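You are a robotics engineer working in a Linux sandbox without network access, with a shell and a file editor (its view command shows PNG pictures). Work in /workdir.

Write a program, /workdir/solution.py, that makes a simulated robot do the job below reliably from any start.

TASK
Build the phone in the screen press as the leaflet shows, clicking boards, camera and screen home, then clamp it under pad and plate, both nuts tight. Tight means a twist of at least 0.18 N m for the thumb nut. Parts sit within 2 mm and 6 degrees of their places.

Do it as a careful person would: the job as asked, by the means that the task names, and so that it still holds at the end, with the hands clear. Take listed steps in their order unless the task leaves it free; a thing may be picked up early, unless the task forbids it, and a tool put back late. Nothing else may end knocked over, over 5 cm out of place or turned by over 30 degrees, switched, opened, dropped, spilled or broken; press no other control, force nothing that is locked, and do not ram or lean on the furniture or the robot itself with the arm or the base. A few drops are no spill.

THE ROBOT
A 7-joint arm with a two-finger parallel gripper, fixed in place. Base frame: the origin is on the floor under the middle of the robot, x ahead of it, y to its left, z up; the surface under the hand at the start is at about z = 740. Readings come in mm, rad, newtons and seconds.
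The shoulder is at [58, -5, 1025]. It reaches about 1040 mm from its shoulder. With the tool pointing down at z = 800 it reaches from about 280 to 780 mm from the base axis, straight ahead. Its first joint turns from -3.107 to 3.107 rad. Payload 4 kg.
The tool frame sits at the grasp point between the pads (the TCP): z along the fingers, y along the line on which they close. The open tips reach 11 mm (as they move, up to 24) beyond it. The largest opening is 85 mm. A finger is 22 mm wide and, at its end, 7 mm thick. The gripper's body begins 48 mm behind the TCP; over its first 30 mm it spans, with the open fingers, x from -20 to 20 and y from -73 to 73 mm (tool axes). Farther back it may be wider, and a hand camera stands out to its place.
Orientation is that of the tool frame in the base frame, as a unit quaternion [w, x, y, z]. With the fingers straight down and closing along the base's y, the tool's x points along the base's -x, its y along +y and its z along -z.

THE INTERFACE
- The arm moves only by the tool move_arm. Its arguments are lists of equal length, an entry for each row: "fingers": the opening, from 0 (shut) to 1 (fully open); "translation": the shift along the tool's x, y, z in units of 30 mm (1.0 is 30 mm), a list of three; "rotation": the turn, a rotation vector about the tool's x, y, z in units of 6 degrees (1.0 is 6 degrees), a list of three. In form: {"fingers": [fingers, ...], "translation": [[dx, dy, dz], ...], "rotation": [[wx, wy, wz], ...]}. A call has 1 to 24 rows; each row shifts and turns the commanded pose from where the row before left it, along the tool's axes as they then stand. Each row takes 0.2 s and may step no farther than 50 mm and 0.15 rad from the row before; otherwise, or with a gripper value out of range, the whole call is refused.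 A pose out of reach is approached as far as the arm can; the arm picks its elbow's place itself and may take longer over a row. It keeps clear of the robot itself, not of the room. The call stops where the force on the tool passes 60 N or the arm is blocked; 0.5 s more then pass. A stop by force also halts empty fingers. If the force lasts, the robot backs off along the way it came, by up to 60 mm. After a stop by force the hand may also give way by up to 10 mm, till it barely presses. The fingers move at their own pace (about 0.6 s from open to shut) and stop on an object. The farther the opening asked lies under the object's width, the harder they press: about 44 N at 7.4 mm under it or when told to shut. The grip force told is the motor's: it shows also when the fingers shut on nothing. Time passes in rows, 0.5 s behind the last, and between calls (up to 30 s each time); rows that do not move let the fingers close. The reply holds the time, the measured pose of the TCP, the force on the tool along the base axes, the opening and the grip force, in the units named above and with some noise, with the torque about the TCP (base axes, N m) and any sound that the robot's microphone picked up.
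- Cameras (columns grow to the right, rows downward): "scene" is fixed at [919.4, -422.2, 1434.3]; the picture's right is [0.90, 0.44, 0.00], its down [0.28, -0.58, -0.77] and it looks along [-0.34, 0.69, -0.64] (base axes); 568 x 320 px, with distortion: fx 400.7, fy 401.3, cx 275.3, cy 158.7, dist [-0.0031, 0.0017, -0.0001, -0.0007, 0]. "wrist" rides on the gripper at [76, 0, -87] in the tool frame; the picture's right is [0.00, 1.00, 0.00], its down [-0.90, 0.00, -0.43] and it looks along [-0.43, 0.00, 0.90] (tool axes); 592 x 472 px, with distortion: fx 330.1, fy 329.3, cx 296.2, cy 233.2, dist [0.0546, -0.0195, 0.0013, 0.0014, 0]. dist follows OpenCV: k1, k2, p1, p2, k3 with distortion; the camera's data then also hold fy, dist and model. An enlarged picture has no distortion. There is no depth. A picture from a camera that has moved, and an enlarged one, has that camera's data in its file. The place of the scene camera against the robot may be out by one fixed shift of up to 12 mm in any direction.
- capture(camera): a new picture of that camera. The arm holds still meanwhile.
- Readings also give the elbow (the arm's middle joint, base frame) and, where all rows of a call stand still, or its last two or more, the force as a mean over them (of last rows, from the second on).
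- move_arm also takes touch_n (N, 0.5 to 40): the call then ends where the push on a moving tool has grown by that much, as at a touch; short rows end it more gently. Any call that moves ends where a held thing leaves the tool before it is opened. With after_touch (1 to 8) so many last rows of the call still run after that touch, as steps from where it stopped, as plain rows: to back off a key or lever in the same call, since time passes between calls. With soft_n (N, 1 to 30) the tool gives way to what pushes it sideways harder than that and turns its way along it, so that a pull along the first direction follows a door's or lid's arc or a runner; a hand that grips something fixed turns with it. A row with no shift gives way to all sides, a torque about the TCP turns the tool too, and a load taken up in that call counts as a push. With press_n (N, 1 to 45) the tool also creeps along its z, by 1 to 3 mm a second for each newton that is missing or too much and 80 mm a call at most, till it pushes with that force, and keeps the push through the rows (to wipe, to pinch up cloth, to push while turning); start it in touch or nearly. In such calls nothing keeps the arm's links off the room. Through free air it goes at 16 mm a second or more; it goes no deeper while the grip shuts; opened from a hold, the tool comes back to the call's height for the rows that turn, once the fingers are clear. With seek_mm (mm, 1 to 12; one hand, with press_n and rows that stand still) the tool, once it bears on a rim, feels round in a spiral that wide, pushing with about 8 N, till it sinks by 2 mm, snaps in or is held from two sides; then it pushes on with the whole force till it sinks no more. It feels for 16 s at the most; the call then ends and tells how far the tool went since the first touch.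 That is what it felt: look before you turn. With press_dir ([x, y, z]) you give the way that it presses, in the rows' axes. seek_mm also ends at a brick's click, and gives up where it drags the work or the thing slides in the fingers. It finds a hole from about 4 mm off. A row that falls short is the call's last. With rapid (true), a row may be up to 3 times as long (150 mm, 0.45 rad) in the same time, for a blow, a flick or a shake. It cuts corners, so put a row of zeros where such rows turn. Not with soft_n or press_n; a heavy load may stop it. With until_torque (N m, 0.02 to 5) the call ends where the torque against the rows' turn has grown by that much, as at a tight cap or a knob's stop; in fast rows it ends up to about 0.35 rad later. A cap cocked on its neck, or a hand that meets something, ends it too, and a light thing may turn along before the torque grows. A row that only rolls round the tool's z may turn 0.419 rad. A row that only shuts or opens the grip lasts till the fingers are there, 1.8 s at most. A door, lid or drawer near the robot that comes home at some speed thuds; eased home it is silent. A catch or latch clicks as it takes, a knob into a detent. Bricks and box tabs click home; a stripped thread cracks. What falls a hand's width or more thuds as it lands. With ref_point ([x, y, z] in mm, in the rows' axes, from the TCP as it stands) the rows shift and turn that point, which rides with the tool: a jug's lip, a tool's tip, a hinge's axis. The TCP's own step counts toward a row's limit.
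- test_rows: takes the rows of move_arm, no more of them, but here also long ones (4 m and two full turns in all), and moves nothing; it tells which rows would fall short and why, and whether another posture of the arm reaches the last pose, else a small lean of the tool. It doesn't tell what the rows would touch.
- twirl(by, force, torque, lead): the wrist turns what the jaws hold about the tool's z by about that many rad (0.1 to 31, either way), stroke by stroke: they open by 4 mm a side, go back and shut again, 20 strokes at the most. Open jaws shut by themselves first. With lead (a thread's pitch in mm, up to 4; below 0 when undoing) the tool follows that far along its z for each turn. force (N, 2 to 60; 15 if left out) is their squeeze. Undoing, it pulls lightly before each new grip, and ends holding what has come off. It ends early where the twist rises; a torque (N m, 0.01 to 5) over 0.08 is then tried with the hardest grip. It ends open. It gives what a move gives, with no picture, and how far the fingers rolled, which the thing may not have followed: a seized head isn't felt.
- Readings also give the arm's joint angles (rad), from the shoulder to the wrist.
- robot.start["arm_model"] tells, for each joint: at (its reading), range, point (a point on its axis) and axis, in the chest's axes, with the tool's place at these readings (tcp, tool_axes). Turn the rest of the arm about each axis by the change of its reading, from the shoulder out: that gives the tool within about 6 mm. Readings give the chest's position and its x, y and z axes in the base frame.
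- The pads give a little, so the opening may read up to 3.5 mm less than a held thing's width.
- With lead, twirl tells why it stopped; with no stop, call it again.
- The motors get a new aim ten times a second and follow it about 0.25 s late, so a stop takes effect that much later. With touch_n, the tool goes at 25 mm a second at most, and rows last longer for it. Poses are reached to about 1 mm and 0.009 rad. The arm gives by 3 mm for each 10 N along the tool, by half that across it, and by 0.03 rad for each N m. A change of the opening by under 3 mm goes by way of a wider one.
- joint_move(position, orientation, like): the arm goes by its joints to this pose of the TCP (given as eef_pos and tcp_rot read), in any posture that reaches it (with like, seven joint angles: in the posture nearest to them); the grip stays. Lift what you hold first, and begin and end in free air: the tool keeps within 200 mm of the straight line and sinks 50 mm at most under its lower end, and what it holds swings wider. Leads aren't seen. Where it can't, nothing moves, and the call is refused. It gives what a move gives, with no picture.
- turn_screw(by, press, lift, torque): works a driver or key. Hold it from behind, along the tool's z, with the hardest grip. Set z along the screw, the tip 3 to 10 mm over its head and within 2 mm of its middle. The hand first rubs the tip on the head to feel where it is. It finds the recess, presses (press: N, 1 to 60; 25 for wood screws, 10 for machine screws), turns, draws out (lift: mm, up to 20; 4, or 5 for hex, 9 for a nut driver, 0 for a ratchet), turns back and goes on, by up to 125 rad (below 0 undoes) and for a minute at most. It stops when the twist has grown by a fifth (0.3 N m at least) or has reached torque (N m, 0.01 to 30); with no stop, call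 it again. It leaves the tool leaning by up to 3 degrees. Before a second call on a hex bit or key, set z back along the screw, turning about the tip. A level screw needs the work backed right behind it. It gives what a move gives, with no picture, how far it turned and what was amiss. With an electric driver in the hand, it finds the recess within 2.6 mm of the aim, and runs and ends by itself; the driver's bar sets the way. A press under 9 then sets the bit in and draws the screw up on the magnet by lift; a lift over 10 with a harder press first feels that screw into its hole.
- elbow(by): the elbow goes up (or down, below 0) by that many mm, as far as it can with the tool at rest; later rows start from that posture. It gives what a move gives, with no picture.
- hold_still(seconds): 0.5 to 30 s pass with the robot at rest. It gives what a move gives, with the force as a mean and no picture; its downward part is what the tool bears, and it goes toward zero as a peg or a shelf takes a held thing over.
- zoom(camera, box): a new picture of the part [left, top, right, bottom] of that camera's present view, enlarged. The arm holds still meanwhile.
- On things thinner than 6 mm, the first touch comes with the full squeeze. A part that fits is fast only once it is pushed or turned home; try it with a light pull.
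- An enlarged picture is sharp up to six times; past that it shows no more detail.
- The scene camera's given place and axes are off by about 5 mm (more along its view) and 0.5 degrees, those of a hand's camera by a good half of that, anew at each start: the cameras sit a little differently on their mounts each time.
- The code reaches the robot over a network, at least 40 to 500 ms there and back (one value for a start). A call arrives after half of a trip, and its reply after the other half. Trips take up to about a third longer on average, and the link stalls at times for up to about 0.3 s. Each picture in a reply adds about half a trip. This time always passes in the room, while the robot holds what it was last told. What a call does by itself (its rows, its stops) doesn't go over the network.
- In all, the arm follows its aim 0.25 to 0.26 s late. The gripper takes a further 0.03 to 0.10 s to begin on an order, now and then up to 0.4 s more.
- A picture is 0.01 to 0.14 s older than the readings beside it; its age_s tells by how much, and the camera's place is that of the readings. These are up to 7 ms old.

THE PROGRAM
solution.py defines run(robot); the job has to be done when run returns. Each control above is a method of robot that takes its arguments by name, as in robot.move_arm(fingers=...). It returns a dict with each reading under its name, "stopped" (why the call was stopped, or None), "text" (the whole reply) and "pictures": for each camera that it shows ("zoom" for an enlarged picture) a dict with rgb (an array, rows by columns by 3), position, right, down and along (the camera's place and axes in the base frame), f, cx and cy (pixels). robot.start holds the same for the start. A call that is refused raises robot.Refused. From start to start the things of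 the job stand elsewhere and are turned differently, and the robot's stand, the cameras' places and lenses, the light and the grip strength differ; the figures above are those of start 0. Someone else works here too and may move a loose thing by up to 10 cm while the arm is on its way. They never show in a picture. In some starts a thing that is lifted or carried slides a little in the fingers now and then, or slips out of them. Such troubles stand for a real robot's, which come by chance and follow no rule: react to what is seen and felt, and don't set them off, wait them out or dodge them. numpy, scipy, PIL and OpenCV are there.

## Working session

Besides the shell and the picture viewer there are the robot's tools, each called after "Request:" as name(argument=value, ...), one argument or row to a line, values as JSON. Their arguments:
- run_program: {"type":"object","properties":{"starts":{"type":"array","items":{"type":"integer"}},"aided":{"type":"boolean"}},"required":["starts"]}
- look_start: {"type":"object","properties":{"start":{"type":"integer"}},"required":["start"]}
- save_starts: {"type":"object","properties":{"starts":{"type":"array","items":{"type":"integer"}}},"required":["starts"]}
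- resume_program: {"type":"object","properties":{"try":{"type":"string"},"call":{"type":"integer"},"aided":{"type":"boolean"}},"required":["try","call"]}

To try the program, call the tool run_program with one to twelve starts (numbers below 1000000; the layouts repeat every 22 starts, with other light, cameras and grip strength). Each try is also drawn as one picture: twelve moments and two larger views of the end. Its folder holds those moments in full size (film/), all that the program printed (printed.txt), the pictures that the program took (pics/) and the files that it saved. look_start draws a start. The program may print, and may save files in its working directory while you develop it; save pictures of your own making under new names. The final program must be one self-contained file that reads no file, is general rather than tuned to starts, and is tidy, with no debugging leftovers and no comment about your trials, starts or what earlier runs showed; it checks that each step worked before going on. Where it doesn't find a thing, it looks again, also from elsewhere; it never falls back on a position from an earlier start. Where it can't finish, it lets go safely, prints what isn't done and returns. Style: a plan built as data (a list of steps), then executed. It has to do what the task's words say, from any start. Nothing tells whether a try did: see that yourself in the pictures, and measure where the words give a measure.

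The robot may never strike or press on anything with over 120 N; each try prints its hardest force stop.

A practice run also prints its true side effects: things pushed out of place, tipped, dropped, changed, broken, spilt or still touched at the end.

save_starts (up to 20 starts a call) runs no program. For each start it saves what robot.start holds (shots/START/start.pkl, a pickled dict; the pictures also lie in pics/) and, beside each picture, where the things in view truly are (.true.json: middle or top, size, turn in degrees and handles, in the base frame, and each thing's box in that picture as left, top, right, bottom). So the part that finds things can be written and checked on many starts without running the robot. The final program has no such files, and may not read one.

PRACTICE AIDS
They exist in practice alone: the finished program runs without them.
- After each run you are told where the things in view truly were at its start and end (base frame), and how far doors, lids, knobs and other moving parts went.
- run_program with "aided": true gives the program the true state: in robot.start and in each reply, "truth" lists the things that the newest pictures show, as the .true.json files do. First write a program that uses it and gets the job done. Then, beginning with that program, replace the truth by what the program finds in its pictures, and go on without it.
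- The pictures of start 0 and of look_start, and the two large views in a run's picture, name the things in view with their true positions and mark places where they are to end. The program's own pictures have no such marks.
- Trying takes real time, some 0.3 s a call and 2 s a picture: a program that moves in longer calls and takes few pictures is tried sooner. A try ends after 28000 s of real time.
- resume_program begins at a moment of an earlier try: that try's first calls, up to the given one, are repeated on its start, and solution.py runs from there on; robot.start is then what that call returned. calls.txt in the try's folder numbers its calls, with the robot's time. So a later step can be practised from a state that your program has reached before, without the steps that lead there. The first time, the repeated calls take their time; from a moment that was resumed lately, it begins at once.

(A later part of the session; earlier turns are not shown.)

```bash
cd /workdir && ls && wc -l src/*.py && cat src/10_geometry.py src/20_arm.py
```

```text
base_explore.py
cal0.py
corr0.npy
dev_collect.py
fits.pkl
montage.py
o1.py
o2.py
o3.py
o4.py
offl.py
offlib.py
pics
runs
shots
solution.py
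src
start0
t1.py
v
  124 src/10_geometry.py
  207 src/20_arm.py
  203 src/30_models.py
  257 src/40_vision.py
  791 total
"""Build a phone in the screen press and clamp it under pad and plate.

Lengths are in mm and poses are 4x4 matrices in the base frame. The press, the
job board and every part have their x along the phone, toward its camera end,
their y away from the robot and their origin in the middle of their underside.
"""
import itertools
import math
from dataclasses import dataclass, field

import cv2
import numpy as np
from scipy.optimize import minimize
from scipy.spatial.transform import Rotation


class Trouble(Exception):
    """A step did not work out."""


# ------------------------------------------------------------------ geometry

X, Y, Z = np.eye(3)
inverse = np.linalg.inv


def shift(x=0.0, y=0.0, z=0.0):
    pose = np.eye(4)
    pose[:3, 3] = x, y, z
    return pose


def spin(vector):
    pose = np.eye(4)
    pose[:3, :3] = cv2.Rodrigues(np.array(vector, float))[0]
    return pose


def turn(axis, degrees):
    return spin(np.asarray(axis, float) * math.radians(degrees))


def carry(pose, points):
    return np.asarray(points, float) @ pose[:3, :3].T + pose[:3, 3]


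def place_of(pose):
    return pose[:3, 3].copy()


def rotation_vector(pose):
    return Rotation.from_matrix(pose[:3, :3]).as_rotvec()


def angle_between(first, second):
    return math.degrees(np.linalg.norm(rotation_vector(inverse(first) @ second)))


def tilt_of(pose):
    return math.degrees(math.acos(np.clip(pose[2, 2], -1, 1)))


def swing_and_yaw(pose):
    """Split an orientation into a turn about the vertical and a later swing."""
    axis = np.cross(Z, pose[:3, 2])
    size = np.linalg.norm(axis)
    swing = axis / size * math.atan2(size, pose[2, 2]) if size > 1e-9 else np.zeros(3)
    level = spin(-swing) @ pose
    return swing, math.degrees(math.atan2(level[1, 0], level[0, 0]))


def levelled(pose):
    return shift(*place_of(pose)) @ turn(Z, swing_and_yaw(pose)[1])


def wrap(degrees, period=360):
    return (degrees + period / 2) % period - period / 2


def unit(vectors):
    return vectors / np.maximum(np.linalg.norm(vectors, axis=-1, keepdims=True), 1e-9)


def spaced(low, high, step):
    return np.linspace(low, high, max(2, math.ceil((high - low) / step) + 1))


def corners(xs, ys, zs):
    return np.array(list(itertools.product(xs, ys, zs)), float)


FLIP = turn(Y, 180)


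def pointing_down(yaw):
    return turn(Z, yaw) @ FLIP


class Relief:
    """The heights of everything on the bench, as the top faces of boxes."""

    def __init__(self, floor, boxes):
        """Each box is the pose of its top face's middle with half its length and width."""
        self.floor = floor
        self.poses = np.array([pose for pose, _ in boxes]).reshape(-1, 4, 4)
        self.halves = np.array([half for _, half in boxes], float).reshape(-1, 2)

    def heights(self, points, margin=0.0):
        if not len(self.poses):
            return np.full(len(points), self.floor)
        origin, axes = self.poses[:, :3, 3], self.poses[:, :3, :3]
        dx = points[:, 0, None] - origin[:, 0]
        dy = points[:, 1, None] - origin[:, 1]
        dz = -(dx * axes[:, 0, 2] + dy * axes[:, 1, 2]) / axes[:, 2, 2]
        inside = True
        for k in range(2):
            along = dx * axes[:, 0, k] + dy * axes[:, 1, k] + dz * axes[:, 2, k]
            inside = inside & (abs(along) < self.halves[:, k] + np.reshape(margin, (-1, 1)))
        return np.where(inside, origin[:, 2] + dz, self.floor).max(axis=1, initial=self.floor)

    def clearance(self, points, margin=0.0):
        return float((points[:, 2] - self.heights(points, margin)).min())


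# ----------------------------------------------------------------------- arm

FULL_GAP = 85.0
PAD_HALF_WIDTH = 11.0
PAD_THICKNESS = 7.0


def tip_depth(gap):
    """How far the fingertips reach beyond the TCP; they swing on an arc."""
    return math.sqrt(55.0 ** 2 - (gap / 2 - 6.5) ** 2) - 30.7


def finger_boxes(gap):
    """Pads, their backs and their links, as x, y and z ranges in the tool frame."""
    tip, inner = tip_depth(gap), gap / 2
    one_side = [
        (PAD_HALF_WIDTH, (inner, inner + PAD_THICKNESS), (tip - 38, tip)),
        (8, (inner + PAD_THICKNESS, inner + 14), (tip - 38, tip - 9)),
        (18, (inner, inner + 20), (tip - 60, tip - 38)),
        (12, (inner + 20, min(inner + 55, 75)), (-75, tip - 46)),
    ]
    return [((-half, half), sorted((side * near, side * far)), heights)
            for half, (near, far), heights in one_side for side in (1, -1)]


PALM = ((-20, 20), (-73, 73), (-78, -48))
BODY_BOXES = [
    PALM,
    ((-40, 40), (-40, 40), (-340, -70)),
    ((55, 100), (-18, 18), (-120, -76)),
    ((35, 78), (-50, 50), (-165, -125)),
    ((-60, -35), (-20, 20), (-110, -55)),
]


def box_skin(box, step):
    grid = corners(*(spaced(low, high, step) for low, high in box))
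    on_face = [np.isclose(grid[:, k], end) for k in range(3) for end in box[k]]
    return grid[np.any(on_face, axis=0)]


BODY_POINTS = np.vstack([box_skin(box, 24) for box in BODY_BOXES])


def hand_points(gap):
    """Points all over the hand, each with the sideways margin that it needs."""
    boxes = finger_boxes(gap)
    tips = [corners(spaced(*xs, 4), spaced(*ys, 4), (zs[1], zs[1] - 6)) for xs, ys, zs in boxes[:2]]
    groups = [(np.vstack(tips), 0.0),
              (np.vstack([box_skin(box, 8) for box in boxes[:4]]), 0.0),
              (np.vstack([box_skin(box, 13) for box in boxes[4:]]), 5.0),
              (BODY_POINTS, 11.0)]
    return (np.vstack([points for points, _ in groups]),
            np.concatenate([np.full(len(points), margin) for points, margin in groups]))


class Arm:
    """Moves the tool and keeps track of its commanded and measured pose."""

    def __init__(self, robot):
        self.robot = robot
        model = robot.start["arm_model"]
        joints = np.array(model["point"]) + robot.start["chest position"]
        tcp = np.array(model["tcp"]) + robot.start["chest position"]
        self.shoulder = np.r_[joints[0, :2], joints[1, 2]]
        self.links = np.linalg.norm(np.diff([joints[1], joints[3], joints[5], tcp], axis=0), axis=1)
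        self.opening = FULL_GAP
        self.read(robot.start)
        self.aim = self.pose

    def read(self, reply):
        w, x, y, z = reply["tcp_rot"]
        self.pose = shift(*reply["eef_pos"])
        self.pose[:3, :3] = Rotation.from_quat([x, y, z, w]).as_matrix()
        self.gap = reply["finger_gap"]
        self.joints = np.array(reply["joint angles"])
        self.force = np.array(reply.get("mean force", reply["contact_force"]))
        return reply

    def posture(self, pose, near=None):
        """Joint angles with the elbow up, or None if the pose is out of reach."""
        upper, fore, hand = self.links
        wrist = place_of(pose) - hand * pose[:3, 2] - self.shoulder
        span = np.linalg.norm(wrist)
        if not 290 < span < upper + fore - 4:
            return None
        heading = math.atan2(wrist[1], wrist[0])
        lean = math.acos(wrist[2] / span) - math.acos((upper ** 2 + span ** 2 - fore ** 2) / (2 * upper * span))
        bend = math.pi - math.acos((upper ** 2 + fore ** 2 - span ** 2) / (2 * upper * fore))
        rest = (spin(Z * heading) @ spin(Y * (lean + bend))).T @ pose @ turn(Z, 180)
        angles = np.array([-math.atan2(rest[1, 2], rest[0, 2]), math.acos(np.clip(rest[2, 2], -1, 1)),
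                           -math.atan2(rest[2, 1], -rest[2, 0])])
        choices = np.array([angles, angles * (1, -1, 1) + (math.pi, 0, math.pi)])
        middle = np.zeros(3) if near is None else near[4:]
        choices = middle + wrap(choices - middle, 2 * math.pi)
        cost = abs(choices - middle) @ ((1, 0, 0) if near is None else (1, 1, 1))
        return np.r_[-heading, lean, 0, bend, choices[cost.argmin()]]

    @staticmethod
    def within_limits(joints, spare=0.0):
        return joints is not None and bool(np.all(abs(joints[4:]) < np.array([2.9, 2.0, 2.95]) - spare))

    def reaches(self, pose, lift=45.0):
        postures = [self.posture(shift(z=height) @ pose) for height in (0, lift)]
        return all(self.within_limits(joints, (0, 0.02, 0.15)) for joints in postures)

    def course(self, start, goal):
        """Poses along a straight line, turning the way round that the wrist allows."""
        swing0, yaw0 = swing_and_yaw(start @ FLIP)
        swing1, yaw1 = swing_and_yaw(goal @ FLIP)
        short = wrap(yaw1 - yaw0)
        options = []
        for twist in (short, short - math.copysign(360, short)):
            angle = math.hypot(math.radians(twist), np.linalg.norm(swing1 - swing0))
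            distance = np.linalg.norm(place_of(goal) - place_of(start))
            count = max(1, math.ceil(max(distance / 12, angle / 0.065)))
            poses = [shift(*(place_of(start) * (1 - u) + place_of(goal) * u))
                     @ spin(swing0 * (1 - u) + swing1 * u) @ pointing_down(yaw0 + twist * u)
                     for u in np.linspace(0, 1, count + 1)]
            joints, strain = self.joints, 0.0
            for pose in poses:
                found = self.posture(pose, joints)
                joints = joints if found is None else found
                strain += max(0.0, abs(joints[6]) - 2.95)
            options.append((strain + 1e-3 * abs(twist), poses))
        return min(options, key=lambda option: option[0])[1]

    def follow(self, poses, rest=0, **options):
        """Send one row per pose, then `rest` rows that stand still."""
        poses = list(poses) + [poses[-1]] * rest
        for first in range(0, len(poses), 24):
            batch = [self.aim] + poses[first:first + 24]
            steps = [inverse(a) @ b for a, b in zip(batch, batch[1:])]
            reply = self.read(self.robot.move_arm(
                fingers=[self.opening / FULL_GAP] * len(steps),
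                translation=[(place_of(step) / 30).tolist() for step in steps],
                rotation=[(np.degrees(rotation_vector(step)) / 6).tolist() for step in steps],
                **options))
            self.aim = batch[-1]
            if reply["stopped"] or "out of reach" in reply["text"] or "press_n" in options:
                self.resume_from(batch[0], batch[-1], reply)
                break
        return reply

    def resume_from(self, start, goal, reply):
        """Where the commanded pose lies after a call that was cut short."""
        if "on the row's line" in (reply["stopped"] or "") and angle_between(start, goal) < 0.5:
            line = unit(place_of(goal) - place_of(start))
            self.aim = shift(*(line * (line @ (place_of(self.pose) - place_of(start))))) @ start
        else:
            self.aim = self.pose

    def line(self, goal, step=20.0, rest=0, **options):
        """A short straight move."""
        change = inverse(self.aim) @ goal
        count = max(1, math.ceil(max(np.linalg.norm(place_of(change)) / step, angle_between(self.aim, goal) / 6)))
        poses = [self.aim @ shift(*(place_of(change) * u)) @ spin(rotation_vector(change) * u)
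                 for u in np.arange(1, count + 1) / count]
        return self.follow(poses, rest, **options)

    def rise(self, height, **options):
        return self.line(shift(z=height) @ self.aim, **options)

    def travel(self, goal, relief, load=None, headroom=10.0, pace=3):
        """Go up, across and down, with hand and load clear of everything."""
        points, margins = hand_points(self.gap)
        margins = margins + 6
        if load is not None:
            points, margins = np.vstack([points, load]), np.r_[margins, np.full(len(load), 8.0)]
        course = self.course(self.aim, goal)
        lacks = np.array([headroom - relief.clearance(carry(pose, points), margins) for pose in course])
        heights = np.array([pose[2, 3] for pose in course])
        cruise = (heights + lacks).max() if lacks.max() > 0 else 0.0
        across = [shift(z=max(0.0, cruise - height)) @ pose for pose, height in zip(course, heights)]
        pace = pace if angle_between(across[0], across[1]) < 2.6 else min(pace, 2)
        poses = (self.climb(course[0], across[0]) + across[:0:-pace][::-1]
                 + self.climb(across[-1], course[-1]))
        reply = self.follow(poses)
        if reply["stopped"] or np.linalg.norm(place_of(self.pose) - place_of(goal)) > 8:
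            raise Trouble("the arm did not get where it was sent: " + (reply["stopped"] or "out of reach"))

    @staticmethod
    def climb(start, goal):
        rise = goal[2, 3] - start[2, 3]
        if abs(rise) < 0.1:
            return []
        count = math.ceil(abs(rise) / 20)
        return [start] + [shift(z=rise * (k + 1) / count) @ start for k in range(count)] + [goal]

    def settle(self, goal, tolerance=0.3, tries=25):
        """Creep onto a pose; the joints move in small steps, so the aim is varied till one fits."""
        dice = np.random.default_rng(len(self.joints) + int(abs(goal[0, 3]) * 100))
        bias = np.zeros(3)
        self.line(goal)
        for attempt in range(tries):
            miss = place_of(self.pose) - place_of(goal)
            if max(abs(miss[:2]).max(), abs(miss[2]) / 1.5) < tolerance * (1 + attempt / tries):
                break
            bias += (place_of(self.pose) - place_of(self.aim) - bias) / min(attempt + 1.5, 4)
            jitter = spin(np.r_[dice.uniform(-0.003, 0.003, 2), 0])
            self.line(shift(*(dice.uniform(-0.25, 0.25, 3) - bias)) @ goal @ jitter)

    def set_gap(self, opening):
        self.opening = float(np.clip(opening, 0, FULL_GAP))
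        return self.follow([self.aim], rest=2)
```

```bash
cd /workdir && cat src/30_models.py src/40_vision.py && cat offlib.py t1.py dev_collect.py
```

```text
# -------------------------------------------------------------------- models

BRIGHT, DARK = 1, -1


@dataclass
class Face:
    """A flat, convex patch of a thing, as seen from above."""
    outline: np.ndarray
    z: float
    colour: str = None
    contrast: int = 0
    near_z: float = None
    edges: bool = True


def rectangle(xs, ys, z, colour=None, contrast=0, chamfer=0.0, **options):
    """near_z is the height of the edge that shows on the sides facing the camera (nan: none)."""
    (x0, x1), (y0, y1) = (span if isinstance(span, tuple) else (-span, span) for span in (xs, ys))
    c = chamfer
    outline = [(x0 + c, y0), (x1 - c, y0), (x1, y0 + c), (x1, y1 - c),
               (x1 - c, y1), (x0 + c, y1), (x0, y1 - c), (x0, y0 + c)]
    return Face(np.array(outline if c else outline[::2], float), z, colour, contrast, **options)


def disc(x, y, radius, z, colour=None, contrast=0, **options):
    count = int(np.clip(4 * round(radius), 4, 28))
    angles = 2 * np.pi * (np.arange(count) + 0.5) / count
    ring = radius / math.cos(math.pi / count) * np.c_[np.cos(angles), np.sin(angles)]
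    return Face(ring + (x, y), z, colour, contrast, **options)


def depth_inside(outline, points):
    sides = np.roll(outline, -1, axis=0) - outline
    inward = unit(np.c_[-sides[:, 1], sides[:, 0]])
    return ((points[:, None, :2] - outline) * inward).sum(axis=2).min(axis=1)


class Model:
    """The size of a thing, with sample points on its edges and colours."""

    def __init__(self, size, faces, symmetric=False):
        self.size = np.array(size, float)
        self.faces = faces
        self.symmetric = symmetric
        self.radius = math.hypot(*size[:2]) / 2
        self.edges = self.sample_edges()
        self.colours = self.sample_colours()

    def sample_edges(self):
        rows = []
        pitch = max(2.0, self.radius / 14)
        for index, face in enumerate(self.faces):
            breadth = np.ptp(face.outline, axis=0).min()
            near_z = face.z if face.near_z is None else face.near_z
            for start, end in zip(face.outline, np.roll(face.outline, -1, axis=0)):
                length = np.linalg.norm(end - start)
                tangent = (end - start) / length
                slanted_corner = len(face.outline) == 8 and 0.1 < abs(tangent[0]) < 0.9 and breadth > 20
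                if not face.edges or slanted_corner or length < 1.2 < np.ptp(face.outline, axis=0).max() / 4:
                    continue
                count = max(1, round(length / pitch))
                for u in (np.arange(count) + 0.5) / count:
                    rows.append((*(start + u * (end - start)), face.z, *tangent, 0, tangent[1], -tangent[0], 0,
                                 length / count, face.contrast, breadth, near_z, index))
        rows = np.array(rows)
        return dict(point=rows[:, 0:3], tangent=rows[:, 3:6], normal=rows[:, 6:9], length=rows[:, 9],
                    contrast=rows[:, 10], breadth=rows[:, 11], near_z=rows[:, 12], face=rows[:, 13])

    def sample_colours(self):
        """Groups of (colour, whether it is wanted there, points); the last group lies just outside."""
        half = self.size[:2] / 2
        step = max(0.7, self.radius / 60)
        grid = corners(spaced(-half[0], half[0], step), spaced(-half[1], half[1], step), [0])
        names = np.full(len(grid), "", object)
        inset = min(1.2, self.radius / 14)
        for face in self.faces:
            depth = depth_inside(face.outline, grid)
            names[depth > -inset] = ""
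            names[depth > inset] = face.colour or ""
            grid[depth > inset, 2] = face.z
        dice = np.random.default_rng(0)
        groups = [(name, True, dice.permutation(grid[names == name])[:24]) for name in sorted(set(names) - {""})]
        around = half + 3 + self.radius / 30
        ring = corners(spaced(-around[0], around[0], around[0] / 3), spaced(-around[1], around[1], around[1] / 2.5),
                       [self.size[2] / 2])
        ring = ring[np.isclose(abs(ring[:, :2]), around).any(axis=1)]
        body = self.faces[0].colour
        return groups + ([(body, False, ring)] if body else [])

    def top(self, pose):
        return pose @ shift(z=self.size[2]), self.size[:2] / 2

    def middle(self, pose):
        return carry(pose, (0, 0, self.size[2] / 2))

    def hull(self, step=10.0):
        x, y, z = self.size
        return box_skin(((-x / 2, x / 2), (-y / 2, y / 2), (0, z)), step)


NONE = math.nan
BOARD_THICKNESS = 6.0
PRESS_TOP = 18.0
BRACKET_TOP = 23.0
STUD_X, STUD_TOP = 82.0, 54.0
FLOOR, RIB_TOP, RIM_TOP = 1.4, 4.0, 5.2
PART_HEIGHT = 5.0
NUT_RADIUS, COLLAR_RADIUS, COLLAR_HEIGHT, NUT_HEIGHT = 13.2, 8.0, 6.0, 16.0

BRACKETS = [(tuple(sorted((sx * xs[0], sx * xs[1]))), tuple(sorted((sy * ys[0], sy * ys[1]))))
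            for sx in (1, -1) for sy in (1, -1) for xs, ys in (((44, 70), (30.7, 35.7)), ((64.7, 70), (10, 35.7)))]

PEDESTALS = [((-205, 0), (58, 24), 5), ((0, -90), (78, 19), 7), ((-160, -90), (14, 16), 7), ((-240, -90), (27, 25), 7),
             ((140, -95), (7, 8), 7), ((190, -95), (6, 5), 7), ((240, -95), (6, 5), 7),
             ((165, -40), (7, 6), 7), ((215, -40), (7, 4), 7)]


def rib(xs, ys):
    return rectangle(xs, ys, RIB_TOP, None, DARK, near_z=FLOOR)


def bracket_edge(start, end):
    return Face(np.array([start, end], float), BRACKET_TOP, None, BRIGHT)


MODELS = {
    "board": Model((620, 280, BOARD_THICKNESS), [
        rectangle(310, 140, BOARD_THICKNESS, "blue", chamfer=12, near_z=NONE),
    ], symmetric=True),
    "press": Model((196, 96, PRESS_TOP), [
        rectangle(98, 48, PRESS_TOP, "black", DARK, near_z=NONE),
        *[rectangle(xs, ys, BRACKET_TOP, "lime", BRIGHT) for xs, ys in BRACKETS],
    ], symmetric=True),
    "housing": Model((128, 60, RIM_TOP), [
        rectangle(64, 30, RIM_TOP, None, chamfer=6),
        rectangle(60, 28, FLOOR, "pale", edges=False),
        rectangle((-56.25, -43.25), (17.0, 25.2), FLOOR, "peach"),
        rectangle((-56.25, -43.25), (-5.45, 9.15), FLOOR, "lilac"),
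        rectangle((-56.25, -43.25), (-24.95, -13.95), FLOOR, None, DARK),
        rectangle((45.9, 56.9), (15.7, 25.1), FLOOR, "pink"),
        rectangle((30.05, 53.75), (-21.2, 4.8), FLOOR, "mint"),
        rib((-39.6, -38.8), 27), rib((22.7, 23.5), 27), rib((41.8, 42.6), (13.5, 27)),
        rib((-59, -40.5), (13.55, 14.35)), rib((-59, -40.5), (-10.6, -9.8)), rib((24.5, 59), (12.05, 12.85)),
    ]),
    "main board": Model((35, 39, PART_HEIGHT), [
        rectangle(17.5, 19.5, 2.8, "green", near_z=NONE),
        rectangle((-17, -12), (8, 18.5), 5, "pale", BRIGHT),
        rectangle((-6.6, -0.7), (8.5, 14.5), 3.8, "black", DARK, near_z=2.8),
        rectangle((3, 16.5), (5, 18.5), 5, "black", DARK, near_z=2.8),
        rectangle((-16.3, 2.7), (-18.2, -1.2), 5, "pale", BRIGHT),
        rectangle((6.1, 16.3), (-18.2, -7.2), 5, "pale", BRIGHT),
    ]),
    "card reader": Model((16.8, 13.8, PART_HEIGHT), [
        rectangle(8.3, 6.8, 4.9, "pale", BRIGHT),
        *[rectangle((x - 1, x + 1), 3.9, 5, "straw", DARK) for x in (-4.5, 0, 4.5)],
    ], symmetric=True),
    "camera": Model((16.2, 13.8, PART_HEIGHT), [
        rectangle(8.1, 6.9, 4.2, "red"),
        disc(0, 0, 5.6, 5, "black", DARK, near_z=4.2),
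        disc(0, 0, 2.55, 5),
    ], symmetric=True),
    "charging board": Model((19.3, 22, PART_HEIGHT), [
        rectangle(9.65, 11, 2.8, "navy"),
        rectangle((-9.9, -2), 4.3, 4.4, "pale", BRIGHT, chamfer=1.2, near_z=NONE),
        rectangle((5, 8.4), 9.5, 5, "black", DARK, near_z=2.8),
    ]),
    "motor": Model((19.3, 12.3, PART_HEIGHT), [
        rectangle(9.6, 6.1, 4.9, "orange"),
        rectangle(4.9, 5.05, 5, "orange"),
    ], symmetric=True),
    "speaker": Model((19.3, 16.2, PART_HEIGHT), [
        rectangle(9.65, 8.1, 4.9, "black", DARK, near_z=NONE),
        rectangle(6.8, 5.4, 5, None, edges=False),
        *[disc(2.06 * i, 2.38 * j, 0.65, 5, None, BRIGHT) for i in range(-3, 4) for j in range(-2, 3)],
    ], symmetric=True),
    "battery": Model((60, 55, PART_HEIGHT), [
        rectangle(30, 27.5, 5, "black", near_z=NONE),
        rectangle((-25, 16), (-20, 20), 5, None, edges=False),
        rectangle((21.3, 30), 27.5, 5, "yellow", BRIGHT),
        rectangle((24, 28.8), 8.25, 5, None, DARK),
    ]),
    "screen": Model((128, 60, 4.6), [
        rectangle(64, 30, 4.4, "black", DARK, chamfer=6, near_z=NONE),
        disc(51.5, 20.5, 2.7, 4.6, "navy", BRIGHT),
        rectangle((56.6, 58.8), 8, 4.6, None, BRIGHT),
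        Face(np.array([(61, -10.5), (43.5, -28), (61, -28)]), 4.6, "red", BRIGHT),
    ]),
    "pad": Model((118, 52, 8), [rectangle(59, 26, 8, "yellow")], symmetric=True),
    "plate": Model((190, 48, 8), [
        rectangle(95, 24, 8, "pale"),
        disc(-STUD_X, 0, 4.1, 8, None, DARK), disc(STUD_X, 0, 4.1, 8, None, DARK),
    ], symmetric=True),
    "nut": Model((2 * NUT_RADIUS, 2 * NUT_RADIUS, NUT_HEIGHT), [
        disc(0, 0, 13, NUT_HEIGHT, "gold"), disc(0, 0, 3.3, NUT_HEIGHT),
    ], symmetric=True),
}
NUT_UNDERSIDE = Model(MODELS["nut"].size, [
    disc(0, 0, 13, NUT_HEIGHT - COLLAR_HEIGHT, "gold"),
    disc(0, 0, COLLAR_RADIUS, NUT_HEIGHT), disc(0, 0, 3.3, NUT_HEIGHT),
])


# -------------------------------------------------------------------- vision

# Hue with its tolerance (degrees), then the ranges of saturation and value.
COLOURS = {
    "blue": (203, 14, (0.4, 9), (0.15, 9)),
    "navy": (226, 14, (0.25, 9), (0.15, 9)),
    "lilac": (225, 25, (0.13, 0.6), (0.3, 9)),
    "green": (140, 32, (0.3, 9), (0.1, 9)),
    "mint": (135, 45, (0.09, 0.5), (0.3, 9)),
    "lime": (78, 14, (0.45, 9), (0.25, 9)),
    "yellow": (51, 11, (0.45, 9), (0.3, 9)),
    "straw": (45, 18, (0.15, 9), (0.3, 9)),
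    "gold": (43, 13, (0.35, 9), (0.2, 9)),
    "orange": (29, 11, (0.4, 9), (0.3, 9)),
    "peach": (32, 18, (0.22, 0.75), (0.3, 9)),
    "red": (0, 18, (0.35, 9), (0.2, 9)),
    "pink": (0, 25, (0.15, 0.6), (0.3, 9)),
    "black": (0, 180, (-9, 9), (-9, 0.3)),
    "pale": (0, 180, (-9, 0.27), (0.33, 9)),
}


def ramp(values, low, high, softness):
    return np.clip(0.5 + np.minimum(values - low, high - values) / softness, 0, 1)


def likeness(hsv, colour):
    hue, spread, saturations, values = COLOURS[colour]
    return (ramp(abs(wrap(hsv[..., 0] - hue)), -99, spread + (spread == 180) * 99, 10)
            * ramp(hsv[..., 1], *saturations, 0.12) * ramp(hsv[..., 2], *values, 0.16))


class View:
    """A picture with its camera, and with the parts of it that are hidden."""

    def __init__(self, picture, mount=np.eye(4), gains=np.ones(3)):
        self.rgb = (picture["rgb"] * gains / 255).astype(np.float32)
        self.hsv = cv2.cvtColor(self.rgb, cv2.COLOR_RGB2HSV)
        self.focal = np.array([picture["f"], picture.get("fy", picture["f"])])
        self.centre = np.array([picture["cx"], picture["cy"]])
        self.distortion = np.array(picture.get("dist", np.zeros(5)), float)
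        self.told = shift(*picture["position"])
        axes = np.array([picture["right"], picture["down"], picture["along"]]).T
        self.told[:3, :3] = Rotation.from_matrix(axes).as_matrix()
        self.pose = self.told @ mount
        self.open = np.ones(self.rgb.shape[:2], np.float32)
        self.open[[0, -1]] = self.open[:, [0, -1]] = 0
        self.maps = {}

    @property
    def eye(self):
        return self.pose[:3, 3]

    def project(self, points):
        local = (points - self.eye) @ self.pose[:3, :3]
        x, y = (local[..., k] / np.maximum(local[..., 2], 1.0) for k in (0, 1))
        k1, k2, p1, p2, _ = self.distortion
        r2 = np.minimum(x * x + y * y, 2.0)
        radial = 1 + r2 * (k1 + r2 * k2)
        bent = np.stack([x * radial + 2 * p1 * x * y + p2 * (r2 + 2 * x * x),
                         y * radial + 2 * p2 * x * y + p1 * (r2 + 2 * y * y)], axis=-1)
        return bent * self.focal + self.centre

    def rays(self, pixels):
        flat = ((np.asarray(pixels, float) - self.centre) / self.focal).reshape(-1, 1, 2)
        flat = cv2.undistortPoints(flat, np.eye(3), self.distortion).reshape(-1, 2)
        return unit(np.c_[flat, np.ones(len(flat))] @ self.pose[:3, :3].T)

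    def on_level(self, pixels, z):
        rays = self.rays(pixels)
        return self.eye + rays * ((z - self.eye[2]) / np.minimum(rays[:, 2], -0.05))[:, None]

    def pixel_size(self, point):
        return float((point - self.eye) @ self.pose[:3, 2] / self.focal[0])

    def read(self, image, points):
        pixels = self.project(points).astype(np.float32)
        flat = pixels.reshape(len(pixels), -1, 2)
        values = cv2.remap(image, flat, None, cv2.INTER_LINEAR)
        return values.reshape(pixels.shape[:-1] + image.shape[2:])

    def colour(self, name):
        if name not in self.maps:
            self.maps[name] = likeness(self.hsv, name).astype(np.float32)
        return self.maps[name]

    def hide(self, pose, box, margin=0.8):
        """Blank out a box that stands between the camera and the work."""
        points = carry(pose, corners(*((low - margin, high + margin) for low, high in box)))
        outline = cv2.convexHull(np.clip(self.project(points), -9e3, 9e3).round().astype(np.int32))
        cv2.fillConvexPoly(self.open, outline, 0.0)


def crossing(origins, rays):
    """The point nearest to all of the rays."""
    across = [np.eye(3) - np.outer(ray, ray) for ray in rays]
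    return np.linalg.lstsq(sum(across), sum(a @ o for a, o in zip(across, origins)), rcond=None)[0]


def blend(agreements):
    return np.exp(np.mean([np.log(0.12 + 0.88 * value) for value in agreements], axis=0))


def colour_match(model, pose, view):
    """How well the picture has the model's colours where they belong (None if out of view)."""
    agreements = []
    for name, wanted, points in model.colours:
        points = carry(pose, points)
        shown = view.read(view.open, points) > 0.9
        if shown.sum() > 2:
            share = view.read(view.colour(name), points)[shown].mean()
            agreements.append(share if wanted else 1 - share)
    return float(blend(agreements)) if agreements else 0.0


def scan(model, view, middle, reach, z, count=3):
    """Level poses around `middle` whose colours suit the model, best first, with scores."""
    cell = max(1.0, model.radius / 24)
    border = math.ceil(1.15 * (model.radius + 6) / cell) + 1
    inner = math.ceil(reach / cell)
    offsets = np.arange(-inner - border, inner + border + 1) * cell
    top = model.size[2]
    ground = np.dstack([*np.meshgrid(offsets + middle[0], offsets + middle[1]), np.full((len(offsets),) * 2, z + top)])
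    shown = view.read(view.open, ground)
    layers = [view.read(view.colour(name), ground) for name, _, _ in model.colours]
    layers = [cv2.blur(layer if wanted else 1 - layer, (2, 2), anchor=(0, 0)) * shown + 0.2 * (1 - shown)
              for layer, (_, wanted, _) in zip(layers, model.colours)]
    side = 2 * inner + 1
    yaws = np.arange(0, 180 if model.symmetric else 360, 5.0 if model.radius > 20 else 10.0)
    scores = np.zeros((len(yaws), side, side), np.float32)
    for score, yaw in zip(scores, yaws):
        agreements = []
        for layer, (_, _, points) in zip(layers, model.colours):
            cells = np.floor(carry(turn(Z, yaw), points)[:, :2] / cell).astype(int) + border
            agreements.append(sum(layer[j:j + side, i:i + side] for i, j in cells) / len(cells))
        score[:] = blend(agreements)
    found = []
    apart = math.ceil(model.size[:2].min() / 2 / cell)
    for _ in range(count):
        k, j, i = np.unravel_index(scores.argmax(), scores.shape)
        pose = shift(middle[0] + (i - inner) * cell, middle[1] + (j - inner) * cell, z) @ turn(Z, yaws[k])
        found.append((float(scores[k, j, i]), pose))
        alike = abs(wrap(yaws - yaws[k], 180 if model.symmetric else 360)) < 50
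        scores[alike, max(j - apart, 0):j + apart + 1, max(i - apart, 0):i + apart + 1] = 0
    return found


def trace_edges(model, pose, view, window):
    """Find the model's edges in the picture, within `window` mm of where they are expected."""
    edges = model.edges
    local_eye = carry(inverse(pose), view.eye)
    sight = unit(local_eye - edges["point"])
    facing = (sight * edges["normal"]).sum(axis=1) > 0.03
    local = edges["point"].copy()
    local[facing, 2] = edges["near_z"][facing]
    use = np.flatnonzero(~np.isnan(local[:, 2]) & (sight[:, 2] > 0.25)
                         & ((edges["breadth"] > 1.2 * window) | (edges["length"] > 2 * edges["breadth"])))
    points = carry(pose, local[use])
    tangents, normals = (edges[key][use] @ pose[:3, :3].T for key in ("tangent", "normal"))
    step = max(window / 9, 0.5 * view.pixel_size(place_of(pose)))
    across = np.arange(-math.ceil(window / step) - 2, math.ceil(window / step) + 3) * step
    along = edges["length"][use, None] * np.array([-0.3, 0, 0.3])
    grid = (points[:, None, None] + along[:, :, None, None] * tangents[:, None, None]
            + across[:, None] * normals[:, None, None])
    if not len(use):
        return None
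    shown = view.read(view.open, grid)[:, :, 2:-2].min(axis=(1, 2)) > 0.9
    profile = view.read(view.rgb, grid).mean(axis=1) ** 0.7
    slope = profile[:, 2:] - profile[:, :-2]
    strength = np.linalg.norm(slope, axis=2)
    strength[slope.sum(axis=2) * edges["contrast"][use, None] > 0] *= 0.15
    inner = across[1:-1]
    peaks = (strength[:, 1:-1] >= strength[:, :-2]) & (strength[:, 1:-1] >= strength[:, 2:])
    liking = np.sqrt(strength[:, 1:-1]) * np.exp(-0.5 * (inner[1:-1] / (0.75 * max(window, step))) ** 2) * peaks
    best, row = liking.argmax(axis=1) + 1, np.arange(len(use))
    low, peak, high = (strength[row, best + k] for k in (-1, 0, 1))
    offset = inner[best] + step * np.clip(0.5 * (low - high) / np.minimum(low - 2 * peak + high, -1e-6), -0.5, 0.5)
    planes = unit(np.cross(points + offset[:, None] * normals - view.eye, tangents))
    traced = dict(point=points, plane=planes, offset=offset, miss=((points - view.eye) * planes).sum(axis=1),
                  weight=np.clip((peak * (liking.max(axis=1) > 0) - 0.012) / 0.05, 0, 1), index=use, facing=facing[use])
    return {key: value[shown] for key, value in traced.items()} if shown.any() else None


def motion_rows(traced, pivot):
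    return np.c_[traced["plane"], np.cross(traced["point"] - pivot, traced["plane"])]


def robust_step(rows, misses, weights, scale, stiffness, pull):
    """A least-squares step that gives little weight to outliers."""
    step = np.zeros(rows.shape[1])
    for _ in range(4):
        trust = weights / (1 + ((misses + rows @ step) / scale) ** 2) ** 2 / scale ** 2
        normal = (rows * trust[:, None]).T @ rows + np.diag(stiffness)
        step = -np.linalg.solve(normal, rows.T @ (trust * misses) + stiffness * pull)
    return step


def nudged(pose, step):
    return shift(*(place_of(pose) + step[:3])) @ spin(step[3:]) @ shift(*-place_of(pose)) @ pose


def fit(model, start, views, window=3.0, z_slack=5.0, tilt_slack=8.0):
    """Move the model until its edges lie on those in the pictures; gives pose and quality."""
    stiffness = 4 / np.array([5, 5, z_slack, math.radians(tilt_slack), math.radians(tilt_slack), 0.2]) ** 2
    finest = max(0.55, 1.6 * min(view.pixel_size(place_of(start)) for view in views))
    pose = start
    for size in np.r_[window, np.geomspace(max(window, finest), finest, 6), finest]:
        traces = [traced for view in views if (traced := trace_edges(model, pose, view, size))]
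        if not traces:
            return start, 0.0
        traced = {key: np.concatenate([one[key] for one in traces]) for key in traces[0]}
        pull = np.r_[place_of(pose) - place_of(start), rotation_vector(pose @ inverse(start))]
        pose = nudged(pose, robust_step(motion_rows(traced, place_of(pose)), traced["miss"], traced["weight"],
                                        size * 0.55, stiffness, pull))
    traces = [traced for view in views if (traced := trace_edges(model, pose, view, 1.8 * finest))]
    hits = np.concatenate([[0.0]] + [t["weight"] * np.exp(-(t["miss"] / (0.6 * finest)) ** 2) for t in traces])
    sharpness = hits.sum() / max(len(hits), 0.2 * len(model.edges["point"]) * len(views))
    return pose, float(sharpness * math.sqrt(max(colour_match(model, pose, view) for view in views)))


def calibrate(model, pose, views):
    """Find how the camera really sits on its mount, from several views of one level thing."""
    mount = np.eye(4)
    stiffness = 1 / np.array([99, 99, 99, 1e-4, 1e-4, 9, 9, 9, 9, 0.1, 0.1, 0.1]) ** 2
    for size in (6, 5, 4, 3, 2, 1.5, 1.2, 1, 1, 1):
        rows, traces = [], []
        for view in views:
            if traced := trace_edges(model, pose, view, size):
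                of_camera = motion_rows(traced, view.eye).reshape(-1, 3) @ view.pose[:3, :3]
                rows.append(np.c_[motion_rows(traced, place_of(pose)), -of_camera.reshape(-1, 6)])
                traces.append(traced)
        step = robust_step(np.vstack(rows), *(np.concatenate([t[key] for t in traces]) for key in ("miss", "weight")),
                           size * 0.5, stiffness, np.zeros(12))
        pose, mount = nudged(pose, step[:6]), mount @ shift(*step[6:9]) @ spin(step[9:])
        for view in views:
            view.pose = view.told @ mount
    return pose, mount


def locate(model, views, guess, reach):
    """The best pose of a flat thing within `reach` of the guess, with its quality."""
    starts = [guess]
    sightings = [scan(model, view, place_of(guess), reach, guess[2, 3], 2) for view in views]
    for choice in itertools.product(*sightings):
        yaws = [swing_and_yaw(pose)[1] for _, pose in choice]
        if all(abs(wrap(yaw - yaws[0], 180 if model.symmetric else 360)) < 25 for yaw in yaws):
            tops = [carry(pose, Z * model.size[2]) for _, pose in choice]
            top = crossing([view.eye for view in views], [unit(top - view.eye) for top, view in zip(tops, views)])
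            if len(views) > 1 and abs(top[2] - tops[0][2]) < 45:
                starts.append(shift(*(top - Z * model.size[2])) @ turn(Z, yaws[0]))
    starts += [found[0][1] for found in sightings]
    window = float(np.clip(model.radius / 7, 2.0, 5.0))
    results = [fit(model, start, views, window, 20, 20) for start in starts]
    pose, quality = max(results, key=lambda result: result[1])
    return max([(pose, quality), fit(model, pose, views, window / 2, 20, 20)], key=lambda result: result[1])


import glob,pickle
src=''.join(open(f).read() for f in sorted(glob.glob('/workdir/src/[1-9]*.py')))
exec(compile(src,'src','exec'))
np.set_printoptions(precision=2,suppress=True,linewidth=170)
NAMES={'phone housing':'housing','card reader':'card reader','loudspeaker':'speaker','vibration motor':'motor','phone battery':'battery','foam pad':'pad','pressure plate':'plate','main board':'main board','charging board':'charging board','selfie camera':'camera','new screen':'screen','thumb nut':'nut','screen press':'press','blue job board':'board'}
def mkview(o,mount=np.eye(4)):
    v=View(list(o['pictures'].values())[0],mount)
    for b in finger_boxes(o['gap'])+[PALM]: v.hide(o['tool'],b,1.5)
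    return v
def draw(model,pose,v):
    im=(np.clip(v.rgb,0,1)*255*(0.6+0.4*v.open[...,None])).astype(np.uint8).copy()
    for f in model.faces:
        if f.edges: cv2.polylines(im,[(v.project(carry(pose,np.c_[f.outline,np.full(len(f.outline),f.z)]))*16).astype(np.int32)],True,(255,0,255),1,cv2.LINE_AA,4)
    return im
def save(n,im): cv2.imwrite(n,im[...,::-1])
def desc(model,pose): return f"{model.middle(pose)} yaw {swing_and_yaw(pose)[1]:.1f} tilt {tilt_of(pose):.1f}"
from offlib import *
import time
out={}
for s in (1,2,4,5,6,8,9):
    L,truth,st=pickle.load(open(f'runs/010_start{s}/log.pkl','rb'))
    vs=[mkview(o) for o in L if o['tag']=='screen press']
    t=[t for t in truth if t['name']=='screen press'][0]
    m=MODELS['press']
    pose,mount=calibrate(m,shift(t['centre'][0]+2,t['centre'][1]-2,748)@turn(Z,-44),vs)
    print('start',s,len(vs),desc(m,pose),t['centre'],place_of(mount),np.degrees(rotation_vector(mount)),fit(m,pose,vs,1)[1])
    res=[('press',pose,vs)]
    for t in truth:
        os=[o for o in L if o.get('thing')==t]
        n=NAMES.get(t['name'])
        if not os or n=='nut': continue
        vs=[mkview(o,mount) for o in os]; m=MODELS[n]; t0=time.time()
        g=shift(t['centre'][0]+7,t['centre'][1]-5,750)@turn(Z,t['yaw']+60)
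        pose,q=locate(m,vs,g,25)
        e=m.middle(pose)-t['centre']; ey=wrap(swing_and_yaw(pose)[1]-t['yaw'],180 if m.symmetric else 360)
        print(f"  {n:15s} q {q:.2f} col {[round(colour_match(m,pose,v),2) for v in vs]} err {e} yaw {ey:.1f} tilt {tilt_of(pose):.1f}/{t['tilt']} z {pose[2,3]:.2f} {time.time()-t0:.1f}s",'BAD' if abs(e).max()>1.3 or abs(ey)>1.5 or abs(tilt_of(pose)-t['tilt'])>1.5 else '')
        res.append((n,pose,vs))
    out[s]=(mount,[(n,p) for n,p,_ in res])
pickle.dump(out,open('fits.pkl','wb'))
import pickle
def run(robot):
    arm=Arm(robot); log=[]
    T={}
    for t in robot.start['truth']: T.setdefault(t['name'],[]).append(t)
    c=np.array(T['pressure plate'][0]['centre']); B=shift(c[0],c[1],740)@turn(Z,-45)@shift(0,90,0)
    relief=Relief(740,[(B@shift(0,40,60),(98,48)),(B@shift(0,0,25),(400,200)),(B@shift(-55,250,130)@turn(X,63),(230,150))])
    CAM=np.eye(4); CAM[:3,:3]=np.array([[0,1,0],[-0.9027,0,-0.4302],[-0.4302,0,0.9027]]).T; CAM[:3,3]=76,0,-87
    def keep(o,tag):
        o['tool']=arm.pose; o['gap']=arm.gap; o['tag']=tag; log.append(o); return o
    def zoom(c,k,tag):
        q=carry(inverse(arm.pose@CAM),c); u,v=296+330*q[0]/q[2],233+330*q[1]/q[2]
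        u=np.clip(u,296/k,592-296/k); v=np.clip(v,236/k,472-236/k)
        keep(robot.zoom(camera='wrist',box=[int(u-296/k),int(v-236/k),int(u+296/k),int(v+236/k)]),tag)
    def view(c,off,prefer):
        best=None
        for tilt in (0,15,30,45,-15):
            for yaw in range(-360,0,15):
                R=pointing_down(yaw)@turn(Y,tilt); o=carry(pointing_down(yaw),off)
                P=shift(*(np.array(c)+o-carry(R,[76,0,-87])))@R
                q=carry(inverse(P@CAM),c)
                if not(-0.45<q[1]/q[2]<0.03) or not arm.reaches(P,0): continue
                pts,m=hand_points(85)
                if relief.clearance(carry(P,pts),m+6)<5: continue
                cost=angle_between(P,prefer)+abs(tilt)
                if best is None or cost<best[0]: best=cost,P
        if best is None: print('no view',c,off); return False
        arm.travel(best[1],relief); return True
    for x in (-250,0,250):
        c=carry(B,[x,0,0])
        if view(c,[60,0,-430],pointing_down(-135)): keep(robot.capture(camera='wrist'),'survey')
        if view(c,[140,0,-330],pointing_down(-60)): keep(robot.capture(camera='wrist'),'survey')
    truth={}
    for o in log+[robot.start]:
        for t in o['truth']: truth[(t['name'],tuple(t['centre']))]=t
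    truth=list(truth.values())
    c=carry(B,[0,40,24])
    for yaw,off in ((-135,[15,0,-250]),(-45,[110,0,-230]),(-135,[110,30,-200]),(-225,[110,0,-230])):
        if view(c,off,pointing_down(yaw)@turn(Y,30*(off[0]<50))): zoom(c,1.3,'screen press')
    for t in truth:
        if 'size' not in t: print(t); continue
        if t['name'] in ('screen press','blue job board','screen leaflet'): continue
        size=max(t['size']); h=max(170,size*1.25)
        for side in (60,-60):
            if view(t['centre'],[50,side,-h],arm.aim) or view(t['centre'],[0,side,-h],arm.aim) or view(t['centre'],[-30,side,-h],arm.aim): zoom(t['centre'],min(4,h*1.35/(size+25)),t['name']); log[-1]['thing']=t
    for o in log: o.pop('truth',None)
    pickle.dump((log,truth,robot.start),open('log.pkl','wb'))
    print('done',len(log))
```

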